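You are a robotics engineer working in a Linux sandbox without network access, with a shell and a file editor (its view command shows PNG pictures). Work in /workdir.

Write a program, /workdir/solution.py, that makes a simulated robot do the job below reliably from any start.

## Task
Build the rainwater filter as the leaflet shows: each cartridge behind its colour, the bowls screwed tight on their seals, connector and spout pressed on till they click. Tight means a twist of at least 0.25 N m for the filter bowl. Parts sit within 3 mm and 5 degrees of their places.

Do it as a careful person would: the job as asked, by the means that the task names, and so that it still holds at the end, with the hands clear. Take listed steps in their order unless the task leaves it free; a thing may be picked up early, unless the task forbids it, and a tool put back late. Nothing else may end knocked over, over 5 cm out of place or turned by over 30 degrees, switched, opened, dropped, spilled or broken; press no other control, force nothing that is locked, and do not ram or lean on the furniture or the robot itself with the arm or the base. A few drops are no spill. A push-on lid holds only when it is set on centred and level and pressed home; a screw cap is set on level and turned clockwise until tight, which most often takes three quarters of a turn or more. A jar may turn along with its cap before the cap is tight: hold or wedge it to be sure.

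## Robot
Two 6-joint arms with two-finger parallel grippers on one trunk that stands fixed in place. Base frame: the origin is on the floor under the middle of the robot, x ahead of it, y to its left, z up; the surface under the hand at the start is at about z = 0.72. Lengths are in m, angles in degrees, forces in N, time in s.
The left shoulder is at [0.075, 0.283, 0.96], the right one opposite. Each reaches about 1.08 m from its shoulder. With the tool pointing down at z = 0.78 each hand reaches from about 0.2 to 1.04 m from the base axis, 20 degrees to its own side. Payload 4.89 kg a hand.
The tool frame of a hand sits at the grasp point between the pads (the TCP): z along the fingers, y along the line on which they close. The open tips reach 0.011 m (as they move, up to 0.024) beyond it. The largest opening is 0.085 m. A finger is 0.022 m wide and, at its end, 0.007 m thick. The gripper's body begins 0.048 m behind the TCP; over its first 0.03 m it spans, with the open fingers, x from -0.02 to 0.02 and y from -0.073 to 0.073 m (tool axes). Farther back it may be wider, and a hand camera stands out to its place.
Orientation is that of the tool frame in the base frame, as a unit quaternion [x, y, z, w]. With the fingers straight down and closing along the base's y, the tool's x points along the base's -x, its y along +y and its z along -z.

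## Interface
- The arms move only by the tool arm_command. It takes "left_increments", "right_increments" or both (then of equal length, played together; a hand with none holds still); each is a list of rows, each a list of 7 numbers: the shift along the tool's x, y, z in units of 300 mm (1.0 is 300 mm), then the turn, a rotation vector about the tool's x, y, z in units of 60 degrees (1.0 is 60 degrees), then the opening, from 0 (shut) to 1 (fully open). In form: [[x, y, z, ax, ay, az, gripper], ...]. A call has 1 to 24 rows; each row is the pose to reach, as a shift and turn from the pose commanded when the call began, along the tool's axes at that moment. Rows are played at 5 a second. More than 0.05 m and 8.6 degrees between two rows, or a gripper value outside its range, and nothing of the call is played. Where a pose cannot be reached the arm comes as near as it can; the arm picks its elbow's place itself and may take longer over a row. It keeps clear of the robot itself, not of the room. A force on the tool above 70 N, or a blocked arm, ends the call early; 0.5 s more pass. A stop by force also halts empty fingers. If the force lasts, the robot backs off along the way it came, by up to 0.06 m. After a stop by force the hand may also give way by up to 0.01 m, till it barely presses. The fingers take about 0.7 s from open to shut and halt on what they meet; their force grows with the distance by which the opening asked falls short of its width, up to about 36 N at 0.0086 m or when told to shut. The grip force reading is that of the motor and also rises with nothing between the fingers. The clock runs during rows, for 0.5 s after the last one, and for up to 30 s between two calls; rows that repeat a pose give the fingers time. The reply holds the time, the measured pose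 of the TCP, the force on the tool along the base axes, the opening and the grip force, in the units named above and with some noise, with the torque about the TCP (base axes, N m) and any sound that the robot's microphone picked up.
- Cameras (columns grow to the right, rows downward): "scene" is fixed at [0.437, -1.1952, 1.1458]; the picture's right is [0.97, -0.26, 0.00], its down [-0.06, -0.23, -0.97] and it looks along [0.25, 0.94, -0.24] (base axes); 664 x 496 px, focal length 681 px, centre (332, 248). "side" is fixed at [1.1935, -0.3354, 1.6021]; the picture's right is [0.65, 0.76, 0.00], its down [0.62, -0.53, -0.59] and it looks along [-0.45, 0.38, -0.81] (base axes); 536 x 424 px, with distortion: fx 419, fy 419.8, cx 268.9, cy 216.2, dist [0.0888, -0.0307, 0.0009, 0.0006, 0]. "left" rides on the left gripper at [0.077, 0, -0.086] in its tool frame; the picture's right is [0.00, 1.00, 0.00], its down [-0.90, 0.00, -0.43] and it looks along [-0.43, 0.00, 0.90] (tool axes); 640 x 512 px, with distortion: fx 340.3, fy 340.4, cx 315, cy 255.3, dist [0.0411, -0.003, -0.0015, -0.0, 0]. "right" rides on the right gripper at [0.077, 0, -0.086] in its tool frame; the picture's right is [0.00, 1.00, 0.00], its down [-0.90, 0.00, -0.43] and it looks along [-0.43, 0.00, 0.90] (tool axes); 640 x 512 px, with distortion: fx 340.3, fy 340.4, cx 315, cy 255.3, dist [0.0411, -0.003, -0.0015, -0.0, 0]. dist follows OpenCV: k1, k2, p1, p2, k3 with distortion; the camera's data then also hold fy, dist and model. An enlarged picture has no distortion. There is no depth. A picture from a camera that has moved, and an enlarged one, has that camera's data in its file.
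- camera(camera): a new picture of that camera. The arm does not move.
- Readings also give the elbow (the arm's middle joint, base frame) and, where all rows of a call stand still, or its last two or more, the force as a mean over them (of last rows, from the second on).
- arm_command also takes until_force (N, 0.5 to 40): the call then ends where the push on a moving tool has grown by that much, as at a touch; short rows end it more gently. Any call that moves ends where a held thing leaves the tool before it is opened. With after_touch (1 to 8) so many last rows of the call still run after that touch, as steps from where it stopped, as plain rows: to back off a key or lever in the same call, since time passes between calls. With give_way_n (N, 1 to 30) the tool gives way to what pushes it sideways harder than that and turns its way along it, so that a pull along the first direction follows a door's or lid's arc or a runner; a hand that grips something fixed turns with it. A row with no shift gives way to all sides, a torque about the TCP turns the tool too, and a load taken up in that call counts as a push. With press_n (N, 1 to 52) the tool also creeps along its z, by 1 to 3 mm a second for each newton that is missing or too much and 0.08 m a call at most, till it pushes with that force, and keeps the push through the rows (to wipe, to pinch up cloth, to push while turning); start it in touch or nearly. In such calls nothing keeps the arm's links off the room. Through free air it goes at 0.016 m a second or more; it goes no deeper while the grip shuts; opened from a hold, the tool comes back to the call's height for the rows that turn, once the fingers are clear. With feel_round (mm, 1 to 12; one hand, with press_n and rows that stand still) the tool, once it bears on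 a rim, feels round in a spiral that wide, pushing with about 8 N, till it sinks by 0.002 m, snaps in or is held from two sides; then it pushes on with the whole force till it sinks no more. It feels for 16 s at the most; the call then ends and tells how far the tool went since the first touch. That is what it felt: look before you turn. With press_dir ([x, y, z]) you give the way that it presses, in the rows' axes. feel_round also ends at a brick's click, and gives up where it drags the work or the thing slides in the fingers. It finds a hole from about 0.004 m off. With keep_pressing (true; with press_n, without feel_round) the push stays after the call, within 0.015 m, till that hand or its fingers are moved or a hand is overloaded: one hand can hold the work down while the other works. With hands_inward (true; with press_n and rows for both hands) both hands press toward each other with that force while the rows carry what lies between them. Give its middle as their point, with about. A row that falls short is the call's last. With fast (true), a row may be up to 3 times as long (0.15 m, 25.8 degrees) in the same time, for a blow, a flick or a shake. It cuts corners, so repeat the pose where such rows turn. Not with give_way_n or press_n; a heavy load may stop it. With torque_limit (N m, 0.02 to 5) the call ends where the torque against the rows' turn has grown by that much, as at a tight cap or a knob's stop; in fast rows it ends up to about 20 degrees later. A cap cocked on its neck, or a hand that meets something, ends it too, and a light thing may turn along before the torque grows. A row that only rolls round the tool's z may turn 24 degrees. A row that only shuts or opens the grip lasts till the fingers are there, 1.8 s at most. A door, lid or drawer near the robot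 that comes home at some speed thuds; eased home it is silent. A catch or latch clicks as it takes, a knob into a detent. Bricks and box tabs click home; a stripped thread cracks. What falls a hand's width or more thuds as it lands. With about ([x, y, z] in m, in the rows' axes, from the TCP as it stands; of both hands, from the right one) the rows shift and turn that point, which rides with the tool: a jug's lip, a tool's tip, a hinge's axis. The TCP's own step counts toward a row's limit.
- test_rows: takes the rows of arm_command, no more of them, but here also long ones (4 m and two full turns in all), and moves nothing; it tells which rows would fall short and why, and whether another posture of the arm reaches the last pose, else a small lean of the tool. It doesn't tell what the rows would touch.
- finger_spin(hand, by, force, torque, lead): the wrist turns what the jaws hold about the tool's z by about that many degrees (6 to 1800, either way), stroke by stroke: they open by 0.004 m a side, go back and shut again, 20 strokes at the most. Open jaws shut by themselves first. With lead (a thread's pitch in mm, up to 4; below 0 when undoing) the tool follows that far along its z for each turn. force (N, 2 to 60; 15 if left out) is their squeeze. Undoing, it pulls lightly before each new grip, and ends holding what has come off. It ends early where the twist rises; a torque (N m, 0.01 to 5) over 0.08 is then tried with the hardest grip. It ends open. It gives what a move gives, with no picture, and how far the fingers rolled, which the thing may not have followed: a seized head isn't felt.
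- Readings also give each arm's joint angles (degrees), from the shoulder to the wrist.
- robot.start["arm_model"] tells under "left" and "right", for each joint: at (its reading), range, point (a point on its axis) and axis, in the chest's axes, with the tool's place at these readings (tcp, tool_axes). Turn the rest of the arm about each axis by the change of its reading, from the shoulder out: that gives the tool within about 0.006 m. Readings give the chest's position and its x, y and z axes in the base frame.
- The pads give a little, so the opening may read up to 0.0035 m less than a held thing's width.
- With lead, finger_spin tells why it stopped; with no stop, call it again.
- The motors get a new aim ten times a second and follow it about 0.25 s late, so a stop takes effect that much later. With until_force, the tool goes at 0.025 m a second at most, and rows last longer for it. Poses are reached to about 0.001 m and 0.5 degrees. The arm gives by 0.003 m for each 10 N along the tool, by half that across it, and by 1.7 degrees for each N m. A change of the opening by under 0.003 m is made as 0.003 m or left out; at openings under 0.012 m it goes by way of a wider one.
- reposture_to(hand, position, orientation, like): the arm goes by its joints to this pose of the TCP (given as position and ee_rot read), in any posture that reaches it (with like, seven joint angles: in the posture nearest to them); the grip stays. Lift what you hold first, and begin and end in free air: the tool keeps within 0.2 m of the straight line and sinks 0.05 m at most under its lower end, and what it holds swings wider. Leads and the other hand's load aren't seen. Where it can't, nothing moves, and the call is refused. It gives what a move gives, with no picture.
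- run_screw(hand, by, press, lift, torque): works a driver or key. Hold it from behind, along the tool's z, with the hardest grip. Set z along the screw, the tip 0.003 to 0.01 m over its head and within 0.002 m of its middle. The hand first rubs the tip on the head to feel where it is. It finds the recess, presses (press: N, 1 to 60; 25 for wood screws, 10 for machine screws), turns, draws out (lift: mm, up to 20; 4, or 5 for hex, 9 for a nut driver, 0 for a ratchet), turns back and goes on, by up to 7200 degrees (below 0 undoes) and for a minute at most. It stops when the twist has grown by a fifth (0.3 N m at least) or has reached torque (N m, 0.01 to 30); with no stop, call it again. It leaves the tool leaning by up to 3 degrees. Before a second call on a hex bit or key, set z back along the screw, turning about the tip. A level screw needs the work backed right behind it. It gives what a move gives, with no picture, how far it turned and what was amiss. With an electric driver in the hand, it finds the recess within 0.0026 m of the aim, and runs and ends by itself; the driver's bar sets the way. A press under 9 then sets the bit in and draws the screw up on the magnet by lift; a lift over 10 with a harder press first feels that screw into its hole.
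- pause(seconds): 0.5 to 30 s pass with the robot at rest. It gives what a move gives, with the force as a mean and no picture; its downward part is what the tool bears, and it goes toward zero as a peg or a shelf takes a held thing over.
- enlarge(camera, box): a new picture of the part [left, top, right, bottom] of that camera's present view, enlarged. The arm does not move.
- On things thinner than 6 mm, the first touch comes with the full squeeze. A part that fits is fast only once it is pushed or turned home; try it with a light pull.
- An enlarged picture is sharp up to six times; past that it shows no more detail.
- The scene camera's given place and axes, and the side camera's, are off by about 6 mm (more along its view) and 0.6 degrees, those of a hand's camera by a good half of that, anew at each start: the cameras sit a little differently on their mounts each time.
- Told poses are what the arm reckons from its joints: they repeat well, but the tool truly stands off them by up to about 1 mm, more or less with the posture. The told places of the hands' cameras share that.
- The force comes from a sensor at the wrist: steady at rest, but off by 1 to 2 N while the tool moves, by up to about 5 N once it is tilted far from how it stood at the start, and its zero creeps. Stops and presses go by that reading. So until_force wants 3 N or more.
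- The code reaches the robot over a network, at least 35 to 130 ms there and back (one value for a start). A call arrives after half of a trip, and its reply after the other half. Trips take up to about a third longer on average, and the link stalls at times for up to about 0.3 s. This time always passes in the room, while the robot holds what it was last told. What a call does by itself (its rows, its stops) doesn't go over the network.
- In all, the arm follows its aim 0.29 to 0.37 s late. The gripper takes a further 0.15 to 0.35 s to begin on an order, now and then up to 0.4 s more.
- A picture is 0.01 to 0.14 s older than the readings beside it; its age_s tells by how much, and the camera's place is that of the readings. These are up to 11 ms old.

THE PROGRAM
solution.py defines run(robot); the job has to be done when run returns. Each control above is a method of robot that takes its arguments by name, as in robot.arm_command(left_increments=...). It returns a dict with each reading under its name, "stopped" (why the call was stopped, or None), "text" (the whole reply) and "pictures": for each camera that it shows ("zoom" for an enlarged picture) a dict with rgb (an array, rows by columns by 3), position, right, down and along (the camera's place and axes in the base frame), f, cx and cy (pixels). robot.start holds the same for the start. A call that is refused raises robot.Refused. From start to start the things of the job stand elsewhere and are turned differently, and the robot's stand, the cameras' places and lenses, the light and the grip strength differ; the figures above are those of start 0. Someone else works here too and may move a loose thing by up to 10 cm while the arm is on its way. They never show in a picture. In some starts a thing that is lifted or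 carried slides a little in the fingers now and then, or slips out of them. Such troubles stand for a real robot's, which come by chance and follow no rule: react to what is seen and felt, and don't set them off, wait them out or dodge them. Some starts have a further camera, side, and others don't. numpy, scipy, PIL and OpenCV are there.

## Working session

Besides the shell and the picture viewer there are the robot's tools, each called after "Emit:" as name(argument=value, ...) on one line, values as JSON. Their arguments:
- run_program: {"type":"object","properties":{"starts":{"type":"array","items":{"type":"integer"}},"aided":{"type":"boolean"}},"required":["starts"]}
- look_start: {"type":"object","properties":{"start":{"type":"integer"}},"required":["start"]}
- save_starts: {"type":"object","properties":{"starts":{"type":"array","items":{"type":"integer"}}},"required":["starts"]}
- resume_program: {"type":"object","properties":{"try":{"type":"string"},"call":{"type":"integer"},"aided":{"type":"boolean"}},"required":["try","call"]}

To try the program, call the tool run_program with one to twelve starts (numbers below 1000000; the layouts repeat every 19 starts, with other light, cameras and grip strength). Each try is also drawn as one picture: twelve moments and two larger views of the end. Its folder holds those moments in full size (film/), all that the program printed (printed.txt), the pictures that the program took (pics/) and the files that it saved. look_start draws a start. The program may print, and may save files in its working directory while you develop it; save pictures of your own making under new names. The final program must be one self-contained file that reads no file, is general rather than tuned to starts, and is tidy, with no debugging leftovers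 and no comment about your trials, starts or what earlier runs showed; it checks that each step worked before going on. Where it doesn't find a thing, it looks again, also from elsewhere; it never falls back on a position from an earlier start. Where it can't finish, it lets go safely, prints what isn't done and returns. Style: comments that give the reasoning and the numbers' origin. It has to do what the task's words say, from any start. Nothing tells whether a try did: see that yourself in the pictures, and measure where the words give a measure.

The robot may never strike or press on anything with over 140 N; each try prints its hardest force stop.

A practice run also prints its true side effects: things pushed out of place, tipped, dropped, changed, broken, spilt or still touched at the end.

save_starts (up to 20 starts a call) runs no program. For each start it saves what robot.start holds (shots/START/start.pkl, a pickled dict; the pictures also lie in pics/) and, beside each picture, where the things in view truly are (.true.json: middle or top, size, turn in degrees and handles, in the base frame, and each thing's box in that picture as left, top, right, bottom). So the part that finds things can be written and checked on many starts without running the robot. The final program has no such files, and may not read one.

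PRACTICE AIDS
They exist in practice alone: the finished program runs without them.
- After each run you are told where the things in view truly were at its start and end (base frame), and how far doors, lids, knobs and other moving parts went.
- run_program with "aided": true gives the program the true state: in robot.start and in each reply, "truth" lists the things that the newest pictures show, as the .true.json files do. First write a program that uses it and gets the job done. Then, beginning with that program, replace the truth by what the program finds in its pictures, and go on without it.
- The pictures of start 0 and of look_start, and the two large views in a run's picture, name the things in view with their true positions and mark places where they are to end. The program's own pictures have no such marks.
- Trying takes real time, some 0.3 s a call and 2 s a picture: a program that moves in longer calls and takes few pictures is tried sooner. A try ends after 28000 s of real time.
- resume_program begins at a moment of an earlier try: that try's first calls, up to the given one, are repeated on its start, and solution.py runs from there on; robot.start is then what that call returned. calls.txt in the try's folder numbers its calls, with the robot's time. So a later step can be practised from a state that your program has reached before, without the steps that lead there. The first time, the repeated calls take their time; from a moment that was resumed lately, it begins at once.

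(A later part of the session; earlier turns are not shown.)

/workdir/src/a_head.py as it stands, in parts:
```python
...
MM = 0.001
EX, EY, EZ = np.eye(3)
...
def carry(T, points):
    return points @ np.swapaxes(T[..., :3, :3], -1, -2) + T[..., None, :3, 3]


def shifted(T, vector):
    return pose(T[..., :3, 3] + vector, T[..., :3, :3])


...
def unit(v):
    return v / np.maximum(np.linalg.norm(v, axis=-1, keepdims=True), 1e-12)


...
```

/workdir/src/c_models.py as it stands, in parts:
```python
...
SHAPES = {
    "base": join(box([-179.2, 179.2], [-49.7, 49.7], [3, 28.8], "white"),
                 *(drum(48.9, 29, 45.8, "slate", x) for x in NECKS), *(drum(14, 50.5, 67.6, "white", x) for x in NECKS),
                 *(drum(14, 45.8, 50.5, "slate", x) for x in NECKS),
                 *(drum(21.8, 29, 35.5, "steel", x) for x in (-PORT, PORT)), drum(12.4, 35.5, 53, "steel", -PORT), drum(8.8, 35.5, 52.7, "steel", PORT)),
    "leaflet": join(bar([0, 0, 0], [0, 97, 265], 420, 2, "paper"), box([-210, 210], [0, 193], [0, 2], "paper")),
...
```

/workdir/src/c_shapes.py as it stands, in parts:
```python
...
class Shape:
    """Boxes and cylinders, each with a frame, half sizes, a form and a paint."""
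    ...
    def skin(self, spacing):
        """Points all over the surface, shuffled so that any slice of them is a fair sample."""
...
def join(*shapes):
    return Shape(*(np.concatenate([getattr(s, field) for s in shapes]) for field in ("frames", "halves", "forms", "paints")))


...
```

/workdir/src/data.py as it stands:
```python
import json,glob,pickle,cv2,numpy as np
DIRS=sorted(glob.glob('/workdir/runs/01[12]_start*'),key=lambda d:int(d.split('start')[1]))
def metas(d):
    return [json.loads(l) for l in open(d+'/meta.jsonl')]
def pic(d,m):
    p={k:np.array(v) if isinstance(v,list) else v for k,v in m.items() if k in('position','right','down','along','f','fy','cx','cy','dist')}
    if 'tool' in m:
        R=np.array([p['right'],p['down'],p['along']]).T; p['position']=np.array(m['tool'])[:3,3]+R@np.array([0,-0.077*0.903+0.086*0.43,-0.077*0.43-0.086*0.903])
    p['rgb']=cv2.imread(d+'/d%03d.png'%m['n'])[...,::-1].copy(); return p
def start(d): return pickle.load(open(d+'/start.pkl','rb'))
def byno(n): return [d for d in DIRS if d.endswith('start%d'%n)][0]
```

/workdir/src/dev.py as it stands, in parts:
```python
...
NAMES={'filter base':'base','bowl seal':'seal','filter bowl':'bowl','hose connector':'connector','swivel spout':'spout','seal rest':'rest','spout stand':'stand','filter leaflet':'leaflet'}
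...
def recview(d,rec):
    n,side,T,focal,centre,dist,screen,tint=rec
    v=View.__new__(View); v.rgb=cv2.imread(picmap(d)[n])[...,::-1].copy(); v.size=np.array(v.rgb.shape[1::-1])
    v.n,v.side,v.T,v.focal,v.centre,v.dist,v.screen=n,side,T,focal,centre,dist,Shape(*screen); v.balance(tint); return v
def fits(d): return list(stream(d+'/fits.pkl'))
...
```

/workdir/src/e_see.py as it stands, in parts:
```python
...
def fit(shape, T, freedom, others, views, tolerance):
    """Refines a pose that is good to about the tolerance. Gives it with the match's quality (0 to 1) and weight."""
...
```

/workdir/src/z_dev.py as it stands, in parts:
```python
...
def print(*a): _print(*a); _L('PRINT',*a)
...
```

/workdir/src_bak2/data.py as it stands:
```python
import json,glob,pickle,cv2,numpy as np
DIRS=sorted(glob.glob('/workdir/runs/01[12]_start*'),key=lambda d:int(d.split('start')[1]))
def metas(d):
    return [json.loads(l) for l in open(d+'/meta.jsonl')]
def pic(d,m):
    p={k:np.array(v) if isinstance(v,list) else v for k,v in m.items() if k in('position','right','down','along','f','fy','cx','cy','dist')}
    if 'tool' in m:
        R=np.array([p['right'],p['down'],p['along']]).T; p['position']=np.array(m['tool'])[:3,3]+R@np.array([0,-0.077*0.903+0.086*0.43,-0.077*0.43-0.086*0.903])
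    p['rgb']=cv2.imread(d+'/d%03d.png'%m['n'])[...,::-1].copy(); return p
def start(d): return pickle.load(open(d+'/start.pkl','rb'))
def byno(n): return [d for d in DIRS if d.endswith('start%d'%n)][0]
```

```bash
cd /workdir; cat sf.py; cat src/e_see.py; ls runs/026_start197/pics | head -8
```

```text
# sf.py start:call[:kind[:index]] ... -> overlays of the fits made at those calls (green: result, red: start)
exec(open('/workdir/src/dev.py').read())
ims=[]
for a in sys.argv[1:]:
    a=a.split(':'); d=rundir(a[0]); F=[f for f in fits(d) if f['n']==int(a[1]) and (len(a)<3 or f['kind'].startswith(a[2]))]
    for f in ([F[int(i)] for i in a[3].split(',')] if len(a)>3 else F[-1:]):
        print(f['kind'],P_(f['T0']),P_(f['r'][0]),'q%.2f w%.0f'%f['r'][1:])
        for r in f['views'][:2]: ims.append(crop(recview(d,r),[SHAPES[f['kind']].at(f['r'][0])],Shape(*f['others'])))
sheet(ims,'v/a.png',min(4,len(ims)))


# ---------------------------------------------------------------------------------------------
# Measuring a thing: its model's edges are laid onto the edges in the pictures
# ---------------------------------------------------------------------------------------------

PALETTE = np.array(list(PAINTS.values()))
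CHROME, HAND, HOLE = (list(PAINTS).index(paint) for paint in ("chrome", "hand", "hole"))
WINDOW = np.arange(-4.5, 5)  # the steps across an edge at which model and picture are compared


def in_sight(scene, eye, points, slack=0.01):
    """The solids that lie in the cone from the eye round these points."""
    rays = unit(points - eye)
    middle = unit(rays.mean(0))
    toward = scene.frames[:, :3, 3] - eye
    distance = np.linalg.norm(toward, axis=1)
    size = np.arcsin(np.minimum(1, (np.linalg.norm(scene.halves, axis=1) + slack) / distance))
    return scene[np.arccos(np.clip(toward @ middle / distance, -1, 1)) < size + np.arccos(np.clip((rays @ middle).min(), -1, 1))]


def render(scene, eye, points):
    """Colour, distance and paint of what should be seen toward each point; behind all things lies the wood."""
    rays = unit(points - eye)
    scene = in_sight(scene, eye, points)
    depth, solid, normal = scene.cast(eye, rays)
    hit = np.isfinite(depth)
    paint = np.r_[scene.paints, 0][np.where(hit, solid, -1)]
    up, side, red, blue, _ = PALETTE[paint].T
    lit = np.where(hit, np.clip(normal[:, 2], 0, 1), 1)
    # Chrome is bright where it mirrors the sky, and dull and wood-coloured where it mirrors the table.
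    sky = (rays - 2 * (rays * normal).sum(1, keepdims=True) * normal)[:, 2]
    lit = np.where(paint == CHROME, np.interp(sky, [-1, 0.1, 0.45, 0.85], [-0.22, 0.13, 0.36, 1.07]), lit)
    hue = np.where(paint == CHROME, np.interp(sky, [-0.8, 0.5], [-0.3, 1]), 1)
    return np.stack([side + lit * (up - side), hue * red, hue * blue], -1), depth, paint


class Edges:
    """Short cuts across a shape's visible edges in one view, each matched with the picture at many offsets."""

    def __init__(self, shape, others, view, tolerance):
        distance = np.linalg.norm(shape.frames[:, :3, 3].mean(0) - view.eye)
        spacing = max(3 * distance / view.focal[0], shape.halves.max(1).sum() / 80, 1.5 * MM)
        points, tangents, radii = shape.outline(view.eye, spacing)
        scene = join(shape, others, view.screen)
        distance = np.linalg.norm(points - view.eye, axis=1)
        seen = view.inside(view.project(points), 8) & (np.linalg.norm(np.cross(tangents, unit(points - view.eye)), axis=1) > 0.25)
        if seen.any():
            seen[seen] = render(scene, view.eye, points[seen])[1] > (distance - 4 * radii - 1.5 * MM)[seen]
        points, tangents, radii, distance = points[seen], tangents[seen], radii[seen], distance[seen]
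        self.points, self.across = points, unit(np.cross(tangents, points - view.eye))
        self.steps = np.maximum(np.maximum(distance / view.focal[0], radii / 3), 0.25 * MM)
        reach = int(min(25, tolerance / np.median(self.steps) + 2)) if len(points) else 2
        self.offsets = np.arange(-reach, reach + 1)
        self.scores, self.clear = np.zeros((0, len(self.offsets))), np.zeros(0)
        if len(points):
            self._compare(scene, view)

    def _cuts(self, steps):
        return self.points[:, None] + (self.steps[:, None] * steps)[..., None] * self.across[:, None]

    def _compare(self, scene, view):
        colours, _, paints = render(scene, view.eye, self._cuts(WINDOW).reshape(-1, 3))
        expected = tones(colours).reshape(-1, len(WINDOW), 3) @ np.eye(3)
        expected -= expected.mean(1, keepdims=True)
        contrast = np.sqrt((expected ** 2).sum((1, 2)) / len(WINDOW))
        keep = (contrast > 0.1) & (paints.reshape(-1, len(WINDOW)) != HAND).all(1)
        self.points, self.across, self.steps = self.points[keep], self.across[keep], self.steps[keep]
        expected, contrast = expected[keep], contrast[keep]
        seen = sample(view.tones, view.project(self._cuts(np.arange(WINDOW[0] + self.offsets[0], WINDOW[-1] + self.offsets[-1] + 1))))
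        seen = np.lib.stride_tricks.sliding_window_view(seen, len(WINDOW), axis=1)
        seen = seen - seen.mean(-1, keepdims=True)
        # A correlation, damped where the picture has far less contrast than there should be: that is grain.
        self.scores = (np.einsum("nwc,nocw->no", expected, seen) / len(WINDOW) / contrast[:, None]
                       / np.sqrt((seen ** 2).mean(-1).sum(-1) + (0.3 * contrast[:, None]) ** 2))
        self.clear = np.minimum(contrast / 0.3, 1)

    def best(self, guess, spread):
        """For each cut the offset (m) and the score of the best match near the guess."""
        off = (self.offsets * self.steps[:, None] - guess[:, None]) / (spread + 1.5 * self.steps[:, None])
        peak = np.pad((self.scores[:, 1:-1] >= self.scores[:, :-2]) & (self.scores[:, 1:-1] > self.scores[:, 2:]), [(0, 0), (1, 1)])
        rated = np.where(peak, np.maximum(self.scores, 0) * np.exp(-off ** 2 / 4), 0)
        each, index = np.arange(len(rated)), np.clip(rated.argmax(1), 1, len(self.offsets) - 2)
        before, at, after = (self.scores[each, index + k] for k in (-1, 0, 1))
        fraction = np.clip((after - before) / np.maximum(4 * at - 2 * before - 2 * after, 1e-6), -0.5, 0.5)
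        return (self.offsets[index] + fraction) * self.steps, np.where(rated.max(1) > 0, at, 0)


def resemblance(shape, others, views, tolerance):
    """How well (0 to 1) a shape's edges show in the pictures as it stands: a quick test of many guesses."""
    found = [Edges(shape, others, view, tolerance) for view in views]
    return sum(e.best(0 * e.steps, tolerance)[1] @ e.clear for e in found) / (sum(e.clear.sum() for e in found) + 5)


def outlined(pipe, others, view):
    """How clearly both sides of a pipe lie on edges in a picture, whatever it mirrors and whatever is behind it."""
    points, tangents, radii = pipe.outline(view.eye, 2 * MM)
    offsets = radii[:, None, None] * [[-1], [1]] + np.array([-MM, MM])
    seen = sample(view.tones, view.project(points[:, None, None] + offsets[..., None] * unit(np.cross(tangents, points - view.eye))[:, None, None]))
    steps = np.minimum(np.linalg.norm(seen[:, :, 0] - seen[:, :, 1], axis=-1), 0.5)
    return np.sqrt(steps.prod(1))[showing(others, view, points)].sum() / len(points)


def twists(frame, shifts, turns):
    """Ways in which a thing may be off: shifts (mm) along, and turns (degrees) about, a frame's axes."""
    axes = frame[:3, :3].T
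    spins = axes * np.radians(turns)[:, None]
    return np.r_[np.c_[axes * np.array(shifts)[:, None] * MM, 0 * axes], np.c_[np.cross(frame[:3, 3], spins), spins]]


def fit(shape, T, freedom, others, views, tolerance):
    """Refines a pose that is good to about the tolerance. Gives it with the match's quality (0 to 1) and weight."""
    total = np.zeros(len(freedom))
    for spread in [tolerance / 2 ** k for k in range(5) if tolerance / 2 ** k > 1.4 * MM] + [MM]:
        found = [e for e in (Edges(shape.at(T), others, view, spread) for view in views) if len(e.points)]
        if not found:
            return T, 0, 0
        points, across, steps, clear = (np.concatenate([getattr(e, name) for e in found]) for name in ("points", "across", "steps", "clear"))
        slopes = np.c_[across, np.cross(points, across)] @ freedom.T
        cuts = np.cumsum([len(e.points) for e in found])[:-1]
        lows = shape.at(T).lowest()
        rises = np.c_[np.broadcast_to(EZ, lows.shape), np.cross(lows, EZ)] @ freedom.T
        change = np.zeros(len(freedom))
        for share in (1, 0.7, 0.5, 0.35, 0.25):
            guess = slopes @ change
            offsets, scores = np.concatenate([e.best(g, share * spread) for e, g in zip(found, np.split(guess, cuts))], axis=1)
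            # Neighbouring cuts share their errors, so each counts as good to 2 steps + 0.5 mm only.
            weights = clear * scores ** 3 / (2 * steps + 0.5 * MM) ** 2 / (1 + ((offsets - guess) / (share * spread + 0.7 * steps)) ** 2)
            # What would reach into the table is pulled back up to it.
            sunk = (lows[:, 2] + rises @ change < TABLE - MM) / (0.3 * MM) ** 2
            rows, weights, wanted = np.r_[slopes, rises], np.r_[weights, sunk], np.r_[offsets, TABLE - 1.1 * MM - lows[:, 2]]
            change = np.linalg.solve((rows.T * weights) @ rows + np.eye(len(freedom)), (rows.T * weights) @ wanted - total)
        total += change
        T = screwed(change @ freedom, T)
    agree = scores * np.exp(-((offsets - slopes @ change) / (steps + 0.7 * MM)) ** 2 / 2)
    return T, np.average(agree, weights=clear), clear.sum()


def screwed(twist, T):
    """The pose after a small motion, given as the speed of the base frame's origin and a rotation vector."""
    position = T[:3, 3] + twist[:3] + np.cross(twist[3:], T[:3, 3])
    return pose(position, cv2.Rodrigues(twist[3:])[0] @ T[:3, :3])
000_left.json
000_left.png
000_right.json
000_right.png
000_scene.json
000_scene.png
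000_side.json
000_side.png
```

```bash
cd /workdir; python3 sf.py 197:104:black 197:843:black 197:262:black; cat src/dev.py; cat src/c_models.py
```

```text
black cartridge (886.7 -135.3 807.6|h-19.9 t0.2) (887.7 -135.3 808.1|h-19.9 t0.3) q0.56 w166
black cartridge (623.0 -10.0 759.8|h-0.2 t0.5) (622.6 -10.4 757.5|h-0.2 t1.2) q0.67 w185
black cartridge (750.1 199.4 759.9|h-1.2 t0.2) (749.4 199.0 759.5|h-1.2 t0.6) q0.56 w164
import sys,time,os; sys.path.insert(0,'/workdir/src')
from data import *
for f in('a_head','b_arm','c_shapes','c_models','d_view','e_see','f_search','g_hand','h_plan','i_bench','j_job'):
    if os.path.exists(f'/workdir/src/{f}.py'): exec(compile(open(f'/workdir/src/{f}.py').read(),f,'exec'))
TINT=pickle.load(open('/workdir/tint.pkl','rb')) if os.path.exists('/workdir/tint.pkl') else None
CAL=pickle.load(open('/workdir/cal.pkl','rb'))
NAMES={'filter base':'base','bowl seal':'seal','filter bowl':'bowl','hose connector':'connector','swivel spout':'spout','seal rest':'rest','spout stand':'stand','filter leaflet':'leaflet'}
def truthposes(truth):
    out=[]
    for t in truth:
        k=NAMES.get(t['name'],t['name']); c=np.array(t['centre']); R=spin(EZ,t['yaw'])
        if t['tilt']>3: out.append((k,None,t)); continue
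        c[2]-=t['size'][2]/2
        if abs(c[2]-0.72)<0.0011: c[2]=0.72
        if k=='seal' and abs(c[2]-0.733)<0.001: c[2]=0.733
        if k=='spout': c-=R[:,0]*0.0245
        if k=='leaflet': c-=R[:,1]*0.0965
        out.append((k,pose(c,R),t))
    return out
def mkview(d,m):
    v=View(pic(d,m)); v.m=m
    if m['cam'] in HANDS: v.T=v.T@nudge(CAL[d,m['cam']][:6])
    if m['cam'] in HANDS: v.tool=np.array(m['tool']); v.screen=gripper_shape(m['width']).at(v.tool)
    if m['cam'] in HANDS: v.balance(TINT[d,m['cam']])
    return v
def overlay(v,shapes,scale=2,world=None,im=None,col=(0,255,0)):
    if im is None: im=cv2.resize((255*(v.rgb[...,::-1]/255)**0.6).astype(np.uint8),None,fx=scale,fy=scale,interpolation=cv2.INTER_CUBIC)
    world=world or join(*shapes)
    for s in shapes:
        P,t,r=s.outline(v.eye,0.002)
        side=unit(np.cross(t,P-v.eye))*r[:,None]; P=np.r_[P+side,(P-side)[r>0]]
        dd=np.linalg.norm(P-v.eye,axis=1); ok=world.cast(v.eye,(P-v.eye)/dd[:,None])[0]>dd-0.002
        for u in (v.project(P[ok])+0.5)*scale-0.5: cv2.circle(im,(int(round(u[0])),int(round(u[1]))),0,col,1)
    return im
def sheet(ims,out,cols):
    h=max(i.shape[0] for i in ims); w=max(i.shape[1] for i in ims); o=[]
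    for i in ims:
        c=np.zeros((h,w,3),np.uint8); c[:i.shape[0],:i.shape[1]]=i; o.append(c)
    while len(o)%cols: o.append(np.zeros((h,w,3),np.uint8))
    cv2.imwrite(out,np.vstack([np.hstack(o[i:i+cols]) for i in range(0,len(o),cols)]))
def alltruth(d):
    out=list(start(d)['truth'])
    for m in metas(d)[:17]:
        for t in m['truth'] or []:
            if not any(t['name']==u['name'] and np.linalg.norm(np.array(t['centre'])-u['centre'])<0.01 for u in out): out.append(t)
    return out
sys.path.insert(0,'/workdir')
from replay import stream,picmap
np.set_printoptions(suppress=True,linewidth=170,precision=2)
def P_(T): return 'None' if T is None else '(%.1f %.1f %.1f|h%.1f t%.1f)'%(*(T[:3,3]*1e3),heading(T[:3,0]),tilt_of(T))
def rundir(x): return x if '/' in str(x) else sorted(glob.glob('/workdir/runs/*_start%s'%x))[-1]
def recview(d,rec):
    n,side,T,focal,centre,dist,screen,tint=rec
    v=View.__new__(View); v.rgb=cv2.imread(picmap(d)[n])[...,::-1].copy(); v.size=np.array(v.rgb.shape[1::-1])
    v.n,v.side,v.T,v.focal,v.centre,v.dist,v.screen=n,side,T,focal,centre,dist,Shape(*screen); v.balance(tint); return v
def fits(d): return list(stream(d+'/fits.pkl'))
def recviews(d):
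    return {r[0]:r for f in fits(d) for r in f['views']}
def crop(v,shapes,world=None,size=400,margin=1.5,cols=((0,255,0),(0,0,255),(255,255,0))):
    uv=v.project(np.concatenate([s.skin(0.01) for s in shapes])); uv=np.clip(uv,0,v.size); c=(uv.min(0)+uv.max(0))/2; r=max(np.ptp(uv,axis=0).max()*margin/2,30); sc=size/2/r
    M=np.array([[sc,0,size/2-sc*c[0]],[0,sc,size/2-sc*c[1]]]); im=cv2.warpAffine((255*(v.rgb[...,::-1]/255)**0.7).astype(np.uint8),M,(size,size),flags=cv2.INTER_CUBIC)
    for s,col in zip(shapes,cols):
        w=join(s,v.screen,*([world] if world is not None else [])); Pp,t,rr=s.outline(v.eye,0.002); side=unit(np.cross(t,Pp-v.eye))*rr[:,None]; Pp=np.r_[Pp+side,(Pp-side)[rr>0]]
        dd=np.linalg.norm(Pp-v.eye,axis=1); ok=w.cast(v.eye,(Pp-v.eye)/dd[:,None])[0]>dd-0.002
        for u in v.project(Pp[ok])*sc+M[:,2]: cv2.circle(im,(int(round(u[0])),int(round(u[1]))),0,col,1)
    cv2.putText(im,str(getattr(v,'n','')),(3,14),0,0.5,(0,255,255),1); return im
def synth(v,scene,shapes,size=400,margin=1.3):
    """real | rendered crop, both in wood-relative colours"""
    uv=v.project(np.concatenate([s.skin(0.01) for s in shapes])); uv=np.clip(uv,0,v.size); c=(uv.min(0)+uv.max(0))/2; r=max(np.ptp(uv,axis=0).max()*margin/2,30)
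    g=(np.arange(size)+0.5)/size*2*r-r; px=np.stack(np.meshgrid(g+c[0],g+c[1]),-1)
    def show(col):
        l,rr,b=np.moveaxis(col,-1,0); G=np.exp(l-(rr+b)/3); return np.clip(np.dstack([G*np.exp(b)*130,G*145,G*np.exp(rr)*160]),0,255).astype(np.uint8)
    real=show(sample(v.colours,px)); rays=v.rays(px[::2,::2].reshape(-1,2))@v.T[:3,:3].T
    col=np.concatenate([render(join(scene,v.screen),v.eye,v.eye+x)[0] for x in np.array_split(rays,10)]).reshape(size//2,size//2,3)
    return [real,cv2.resize(show(col),(size,size))]


# Colours as natural logarithms of their ratio to the table's wood, which cancels light and colour cast:
# brightness facing up, brightness facing sideways, red over green, blue over green, spread of these two.
PAINTS = dict(
    wood=(0, -0.5, 0, 0, 0.03), pale=(0.29, -0.5, -0.06, 0.01, 0.025), board=(0.1, -0.6, -0.045, -0.04, 0.025),
    paper=(0.3, 0.3, -0.13, 0.13, 0.04),
    white=(0.55, -0.05, -0.13, 0.13, 0.05), steel=(0.75, 0.1, -0.14, 0.16, 0.05), chrome=(0.5, -0.25, -0.12, 0.15, 0.06),
    grey=(-0.3, -0.8, -0.15, 0.2, 0.07), slate=(-0.36, -1.0, -0.23, 0.24, 0.06), black=(-1.15, -1.9, -0.16, 0.22, 0.15),
    hole=(-2.3, -2.3, -0.16, 0.2, 0.2), hand=(-1.9, -1.9, -0.1, 0.15, 0.15), clear=(0.07, -0.34, -0.28, 0.24, 0.08),
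    blue=(-0.1, -1.15, -0.85, 0.73, 0.25), navy=(-0.7, -1.0, -0.8, 0.85, 0.3),
    red=(-0.45, -0.8, 0.85, -0.12, 0.3), orange=(-0.5, -0.9, 0.7, -0.95, 0.35))
NECKS = (-90, 0, 90)
PORT = 156
STEM = 5  # the spout's first so many solids are its socket and stem, which are round; the rest are its arch


def cartridge_shape(paint):
    return join(drum(39.2, 0, 99.5, paint), drum(15, 99.5, 99.6, "hole"), drum(15, -0.1, 0, "hole"))


def spout_shape():
    bend = np.radians(np.linspace(0, 180, 9))
    arch = np.c_[27.6 * (1 - np.cos(bend)), 0 * bend, 100.2 + 27.6 * np.sin(bend)]
    return join(drum(10, -0.1, 0, "hole"), drum(22.4, 0, 31.5, "chrome"), drum(21.9, 31.5, 32, "grey"), drum(18.7, 32, 33, "chrome"),
                tube(np.r_[[[0, 0, 33]], arch, [arch[-1] - 4 * EZ]], 8.5, "chrome"))


SHAPES = {
    "base": join(box([-179.2, 179.2], [-49.7, 49.7], [3, 28.8], "white"),
                 *(drum(48.9, 29, 45.8, "slate", x) for x in NECKS), *(drum(14, 50.5, 67.6, "white", x) for x in NECKS),
                 *(drum(14, 45.8, 50.5, "slate", x) for x in NECKS),
                 *(drum(21.8, 29, 35.5, "steel", x) for x in (-PORT, PORT)), drum(12.4, 35.5, 53, "steel", -PORT), drum(8.8, 35.5, 52.7, "steel", PORT)),
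    "leaflet": join(bar([0, 0, 0], [0, 97, 265], 420, 2, "paper"), box([-210, 210], [0, 193], [0, 2], "paper")),
    "rest": join(box([-125, 125], [-35, 35], [0, 5], "board"), *(box([-125, 125], [11 * s, 17 * s], [5, 13], "pale") for s in (-1, 1))),
    "stand": join(drum(72, 0, 11.8, "board"), drum(72, 11.8, 12, "pale"), drum(9.5, 12, 29.5, "board")),
    "seal": ring(59.4, 4.4, 4.5, "red"),
    "white cartridge": cartridge_shape("white"),
    "blue cartridge": cartridge_shape("blue"),
    "black cartridge": cartridge_shape("black"),
    "bowl": join(drum(58.4, 0, 13, "navy"), drum(55.4, 13, 92, "clear"), drum(58.4, 92, 112.4, "navy"), drum(52.8, 112.4, 119, "clear")),
    "connector": join(drum(29.8, 2.4, 21.5, "orange"), drum(25.2, 21.5, 39.4, "grey"), drum(12, 39.4, 56.3, "grey")),
    "spout": spout_shape(),
}


def tip_reach(width):
    """How far the fingertips stand beyond the TCP: they swing on links of 57 mm, from 11 mm when open to 24."""
    return (np.sqrt(57.15 ** 2 - (width / MM / 2 - 4.9) ** 2) - 32) * MM


def gripper_shape(width):
    half, tip = width / MM / 2, tip_reach(width) / MM
    outer = np.array([55 + 7 * half / 42.5, -63 - 24 * half / 42.5])
    parts = [box([-19, 19], [-20, 20], [-97, -48], "hand"), box([-30, 30], [-37, 37], [-97, -72], "hand"), drum(78, -150, -97, "hand"),
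             box([-55, -37], [-18, 18], [-122, -80], "hand")]
    for s in (-1, 1):
        parts += [box([-11, 11], [s * half, s * (half + 7)], [tip - 38, tip], "hand"),
                  box([-8, 8], [s * (half + 7), s * (half + 13)], [tip - 38, tip - 6], "hand"),
                  bar([0, s * (half + 7), tip - 44], [0, s * (half + 30), tip - 51], 27, 13, "hand"),
                  bar([0, s * (half + 7.8), tip - 39], [0, s * 12.7, -77], 39, 12, "hand"),
                  bar([0, s * (half + 25.7), tip - 48], [0, s * outer[0], outer[1]], 27, 12, "hand"),
                  bar([0, s * outer[0], outer[1]], [0, s * 30, -83], 27, 14, "hand")]
    return join(*parts)
```

View /workdir/v/a.png

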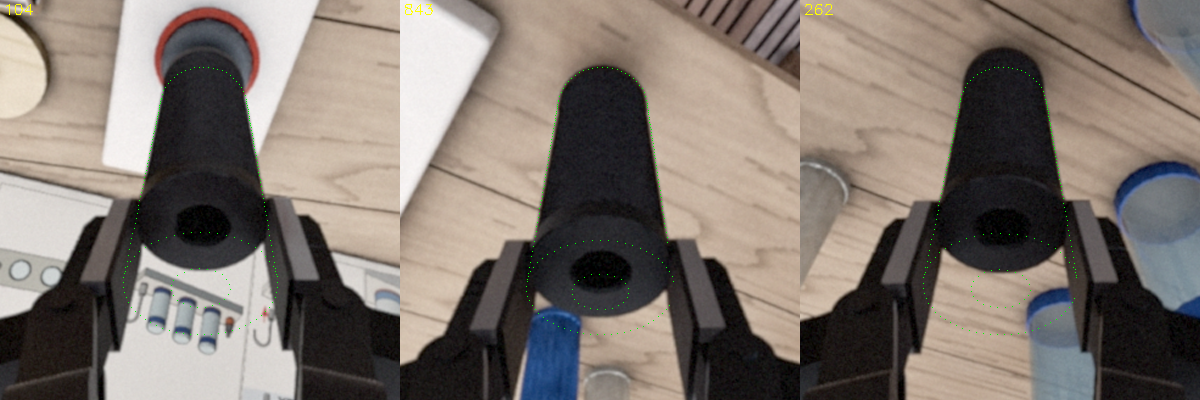

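```bash
cd /workdir; grep -nE "STEP|PRINT|PLAN|DONE|find|hold" runs/026_start205/log.txt | sed -n '18,75p' | cut -c1-190
```

```text
127:  47   120   hold seal q0.83 w221 moved [ 0.5 -0.2 -1.6] (837.7 119.2 808.3|h30.6 t0.6) err [ 0.7 -0.8 -0.4] yaw 0.0 tilt 3.0
139:  54   132   DONE seal 0 err [-0.   0.2 -0.4] yaw 0.0 tilt 0.0
140:  54   132 ==== STEP seal x 0.0 mem 327
141:  54   132 PLAN seal (695.3 -281.5 733.0|h-1.0 t0.0) right cost 53 grip (0.0 26.3 25.8|h180.0 t180.0) way drop final
164:  67   159   hold seal q0.80 w203 moved [0.3 0.1 1.2] (747.4 119.1 810.3|h30.4 t0.6) err [0.3 0.1 0.6] yaw 0.0 tilt 2.0
176:  74   172   DONE seal 0 err [ 0.9 -0.6 -1.2] yaw 0.0 tilt 0.0
177:  74   172 ==== STEP seal x -0.09 mem 327
178:  74   172 PLAN seal (779.9 -272.9 733.0|h-1.0 t0.0) right cost 37 grip (-0.0 -26.3 25.8|h180.0 t180.0) way drop final
200:  86   194   hold seal q0.79 w210 moved [-0.6 -0.4  1.6] (657.0 116.9 810.0|h30.2 t1.1) err [-0.1 -0.1  0.3] yaw 0.0 tilt 3.0
224: 100   221   DONE seal 0 err [ 0.5 -0.9 -0.5] yaw 0.0 tilt 0.0
225: 100   221 ==== STEP black cartridge x 0.09 mem 327
226: 100   221 PLAN black cartridge (732.2 264.5 720.0|h-1.0 t0.0) left cost 15 grip (0.0 0.0 96.3|h180.0 t180.0) way set final
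249: 113   246   hold black cartridge q0.84 w166 moved [ 0.1 -0.3 -0.2] (836.8 118.9 807.5|h-14.4 t0.3) err [ 1.1 -0.2 -0.8] yaw 0.0 tilt 0.0
261: 122   260   DONE black cartridge 0 err [ 0.5 -0.5 -0.3] yaw 0.0 tilt 0.0
262: 122   260 ==== STEP blue cartridge x 0.0 mem 327
263: 122   260 PLAN blue cartridge (626.8 286.4 720.0|h-1.0 t0.0) left cost 2 grip (0.0 0.0 96.3|h-150.0 t180.0) way set final
285: 134   278   hold blue cartridge q0.67 w200 moved [ 0.8 -0.5  0.2] (747.5 118.3 808.4|h-44.4 t0.4) err [ 0.2 -0.5  0.2] yaw 0.0 tilt 0.0
297: 143   292   DONE blue cartridge 0 err [ 0.4 -0.6 -0.5] yaw 0.0 tilt 0.0
298: 143   292 ==== STEP white cartridge x -0.09 mem 327
299: 143   292 PLAN white cartridge (904.7 267.6 720.0|h-1.0 t0.0) left cost 0 grip (0.0 0.0 96.3|h180.0 t180.0) way set final
318: 154   310 PRINT white cartridge: it slipped out of the fingers
327: 158   316   find white cartridge False (863.6 222.1 911.9|h-4.2 t0.2) 
339: 160   319   find white cartridge True (928.1 267.3 740.0|h94.4 t89.2) err [0.7 0.1 0.7] yaw 0.0 tilt 90.0
340: 160   319 PRINT white cartridge: no hand can bring it there
349: 164   328   find white cartridge False (928.1 267.3 740.0|h94.4 t89.2) 
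361: 166   332   find white cartridge True (927.7 267.5 740.3|h94.5 t89.3) err [0.3 0.3 0.9] yaw 0.0 tilt 90.0
362: 166   332 PRINT white cartridge: no hand can bring it there
371: 170   341   find white cartridge False (927.7 267.5 740.3|h94.5 t89.3) 
383: 172   344   find white cartridge True (927.9 267.4 740.0|h94.6 t89.2) err [0.5 0.3 0.7] yaw 0.0 tilt 90.0
384: 172   344 PRINT white cartridge: no hand can bring it there
393: 176   353   find white cartridge False (927.9 267.4 740.0|h94.6 t89.2) 
405: 178   356   find white cartridge True (927.6 267.4 740.5|h94.5 t89.3) err [0.2 0.2 1.1] yaw 0.0 tilt 90.0
406: 178   356 PRINT white cartridge: no hand can bring it there
415: 182   365   find white cartridge False (927.6 267.4 740.5|h94.5 t89.3) 
427: 184   368   find white cartridge True (1026.7 275.1 741.9|h-85.5 t90.6) err [0.1 0.3 1.4] yaw 0.0 tilt 90.0
428: 184   368 PLAN white cartridge (1026.7 275.1 741.9|h-85.5 t90.6) left cost 145 grip (0.0 10.6 81.1|h-90.0 t120.0) way set final
446: 195   388 PRINT white cartridge: it slipped out of the fingers
455: 199   395   find white cartridge False (988.1 235.1 990.6|h-93.0 t81.1) 
467: 201   398   find white cartridge False (988.1 235.1 990.6|h-93.0 t81.1) 
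479: 203   404   find white cartridge True (803.8 259.0 740.8|h-86.1 t91.3) err [ 1.1 -0.3 -0.3] yaw 0.0 tilt 90.0
480: 203   404 PLAN white cartridge (803.8 259.0 740.8|h-86.1 t91.3) left cost 143 grip (0.0 10.6 81.1|h-90.0 t120.0) way set final
503: 216   431   hold white cartridge q0.83 w151 moved [0.1 1.6 1.5] (656.1 119.1 809.3|h-179.4 t1.1) err [0.2 0.2 1. ] yaw 0.0 tilt 1.0
515: 225   447   DONE white cartridge 0 err [ 0.1  0.5 -0.4] yaw 0.0 tilt 0.0
516: 225   447 ==== STEP bowl x 0.09 mem 327
517: 225   447 PLAN bowl (752.6 438.9 720.0|h-1.0 t0.0) left cost 11 grip (0.0 0.0 117.8|h-165.0 t180.0) way screw final
540: 237   468   hold bowl q0.64 w431 moved [ 0.1 -0.  -1.1] (836.0 118.6 886.0|h-29.6 t0.1) err [ 1.1 -0.5 -1.5] yaw 0.0 tilt 0.0
599: 289   574   DONE bowl 1086.9386448570926 err [ 1.3  0.2 -0.6] yaw 0.0 tilt 0.0
600: 289   574 ==== STEP bowl x 0.0 mem 327
601: 289   574 PLAN bowl (822.5 340.9 720.0|h-1.0 t0.0) left cost 11 grip (0.0 0.0 117.8|h180.0 t180.0) way screw final
619: 300   595 PRINT bowl: it slipped out of the fingers
628: 304   600   find bowl True (817.4 314.4 720.0|h-7.4 t0.0) err [ 0.4  0.4 -0.5] yaw 0.0 tilt 0.0
629: 304   600 PLAN bowl (634.3 371.9 720.0|h-1.0 t0.0) left cost 11 grip (0.0 0.0 117.8|h-165.0 t180.0) way screw final
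651: 316   620   hold bowl q0.58 w425 moved [ 0.4  0.1 -0.2] (747.8 118.4 888.6|h-29.6 t0.4) err [ 0.4  0.5 -0.9] yaw 0.0 tilt 0.0
710: 368   726   DONE bowl 1085.4622014862723 err [ 0.4 -0.4 -0.6] yaw 0.0 tilt 0.0
711: 368   726 ==== STEP bowl x -0.09 mem 327
712: 368   726 PLAN bowl (817.4 314.4 720.0|h-7.4 t0.0) left cost 11 grip (0.0 0.0 117.8|h-165.0 t180.0) way screw final
734: 380   749   hold bowl q0.64 w434 moved [-0.   0.1 -0.1] (657.4 117.2 887.5|h-29.4 t0.3) err [ 0.1  0.2 -1. ] yaw 0.0 tilt 0.0
794: 433   856   DONE bowl 1087.362580340852 err [ 0.5 -0.1 -0.6] yaw 0.0 tilt 0.0
```

```bash
cd /workdir; cat > /tmp/h1.py <<'E'
exec(open('/workdir/src/dev.py').read())
def err(kind,T,truth):
    Q=SHAPES[kind].skin(0.004); c=carry(T,((Q.min(0)+Q.max(0))/2)[None])[0]
    ts=[t for t in truth or [] if NAMES.get(t['name'],t['name'])==kind]
    if not ts: return np.nan
    t=min(ts,key=lambda t:np.linalg.norm(c-t['centre'])); return (c-t['centre'])[2]*1e3
for d in sys.argv[1:]:
    seen=0
    for f in fits(d):
        fr=f['freedom']
        if len(fr)>=6 and abs(np.linalg.norm(fr[1,:3])-0.0003)<1e-6 and abs(np.linalg.norm(fr[0,:3])-0.002)<1e-6:
            seen+=1
            if f['kind'].startswith('black') and '197' in d and seen>9 and f['n']<800: continue
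            v=recview(d,f['views'][0]); y=unit(fr[1,:3]); down=unit(-EZ+y*y[2]); out=[]
            for s in (0,7,14,21):
                T,q,w=fit(SHAPES[f['kind']],shifted(f['T0'],s*MM*down),fr,Shape(*f['others']),[v],5*MM)
                out.append((q,w,err(f['kind'],T,f['truth'])))
            qs=[o[0] for o in out]; b=int(np.argmax(qs))
            if b and abs(out[b][2]-out[0][2])>1.5 or abs(out[0][2])>3: print(d[-12:],f['n'],f['kind'][:9],' | '.join('q%.2f w%3.0f e%5.1f'%o for o in out),flush=True)
    print(d,seen,'holds')
E
(timeout 570 python3 /tmp/h1.py runs/026_start{197,198,203,205,207} runs/024_start19[0145] > o1.txt 2>&1 &); timeout 570 python3 /tmp/h1.py runs/025_* runs/024_start20* > o2.txt 2>&1; sleep 20; cat o1.txt o2.txt
```

```text
026_start197 104 black car q0.56 w166 e 21.9 | q0.59 w181 e 11.7 | q0.62 w182 e  7.7 | q0.77 w197 e -0.5
026_start197 183 black car q0.57 w166 e 21.3 | q0.58 w180 e 11.6 | q0.61 w181 e  7.9 | q0.77 w196 e -0.9
026_start197 262 black car q0.56 w164 e 21.2 | q0.58 w178 e 13.2 | q0.60 w184 e  6.1 | q0.81 w194 e -0.2
026_start197 341 black car q0.57 w166 e 19.8 | q0.58 w178 e 11.2 | q0.80 w193 e  0.0 | q0.81 w193 e -1.0
026_start197 420 black car q0.53 w171 e 19.3 | q0.57 w177 e 12.1 | q0.80 w193 e  0.1 | q0.82 w193 e -0.9
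026_start197 499 black car q0.53 w170 e 18.9 | q0.58 w178 e 11.4 | q0.81 w193 e  0.5 | q0.82 w193 e -0.4
026_start197 815 black car q0.54 w176 e 14.8 | q0.58 w179 e  8.8 | q0.80 w191 e -0.1 | q0.80 w192 e -1.0
026_start197 822 black car q0.56 w179 e 12.4 | q0.69 w186 e  5.2 | q0.83 w193 e -0.4 | q0.83 w194 e -1.4
026_start197 829 black car q0.60 w178 e 10.3 | q0.84 w192 e  0.5 | q0.85 w194 e -0.4 | q0.69 w208 e -7.1
026_start197 836 black car q0.64 w183 e  8.0 | q0.85 w194 e  0.0 | q0.85 w194 e -0.9 | q0.70 w215 e -9.4
026_start197 843 black car q0.67 w185 e  5.2 | q0.86 w194 e -0.9 | q0.85 w195 e -1.7 | q0.68 w214 e-11.7
026_start197 934 bowl q0.44 w450 e -1.6 | q0.45 w454 e -4.7 | q0.32 w466 e-12.9 | q0.25 w500 e-21.0
026_start197 999 bowl q0.37 w445 e -3.2 | q0.40 w445 e -5.1 | q0.21 w457 e-15.0 | q0.20 w485 e-20.9
runs/026_start197 26 holds
runs/026_start198 12 holds
runs/026_start203 11 holds
026_start205 47 seal q0.83 w221 e -0.4 | q0.84 w218 e -1.5 | q0.85 w215 e -2.5 | q0.23 w238 e-15.1
026_start205 495 spout q0.37 w 57 e  0.3 | q0.38 w 60 e -1.6 | q0.27 w 86 e-12.7 | q0.21 w 81 e-19.5
runs/026_start205 12 holds
026_start207 169 bowl q0.47 w454 e -3.6 | q0.49 w456 e -5.3 | q0.35 w469 e-13.2 | q0.32 w495 e-20.0
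026_start207 334 bowl q0.61 w451 e -1.6 | q0.62 w453 e -4.6 | q0.43 w461 e-12.2 | q0.35 w494 e-19.7
runs/026_start207 12 holds
runs/024_start190 12 holds
runs/024_start191 11 holds
024_start194 403 spout q0.32 w 89 e  0.2 | q0.35 w 92 e -5.0 | q0.21 w109 e-14.7 | q0.20 w118 e-21.0
runs/024_start194 20 holds
024_start195 307 bowl q0.43 w437 e -2.3 | q0.45 w442 e -5.1 | q0.32 w456 e-13.5 | q0.29 w477 e-20.1
runs/024_start195 12 holds
025_start192 385 spout q0.24 w200 e -0.1 | q0.24 w200 e -5.6 | q0.22 w203 e-11.6 | q0.16 w209 e-22.4
runs/025_start192 11 holds
025_start193 166 bowl q0.56 w450 e -4.5 | q0.56 w454 e -6.4 | q0.42 w465 e-13.3 | q0.33 w495 e-21.0
025_start193 407 spout q0.64 w 13 e -0.5 | q0.70 w 13 e -7.5 | q0.71 w 13 e-14.5 | q0.66 w 13 e-21.5
runs/025_start193 12 holds
runs/025_start196 12 holds
025_start197 237 bowl q0.45 w442 e -3.0 | q0.47 w445 e -4.7 | q0.28 w458 e-13.9 | q0.26 w485 e-19.7
025_start197 479 spout q0.18 w 57 e -0.3 | q0.24 w 65 e -7.4 | q0.24 w 70 e-14.3 | q0.20 w 73 e-21.4
runs/025_start197 13 holds
025_start203 409 spout q0.56 w144 e -0.6 | q0.66 w143 e -3.0 | q0.38 w150 e-10.9 | q0.12 w172 e-21.2
runs/025_start203 11 holds
025_start206 255 bowl q0.58 w424 e  1.4 | q0.60 w425 e -0.3 | q0.60 w427 e -1.4 | q0.38 w439 e -9.5
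runs/025_start206 12 holds
runs/024_start200 11 holds
runs/024_start202 13 holds
```

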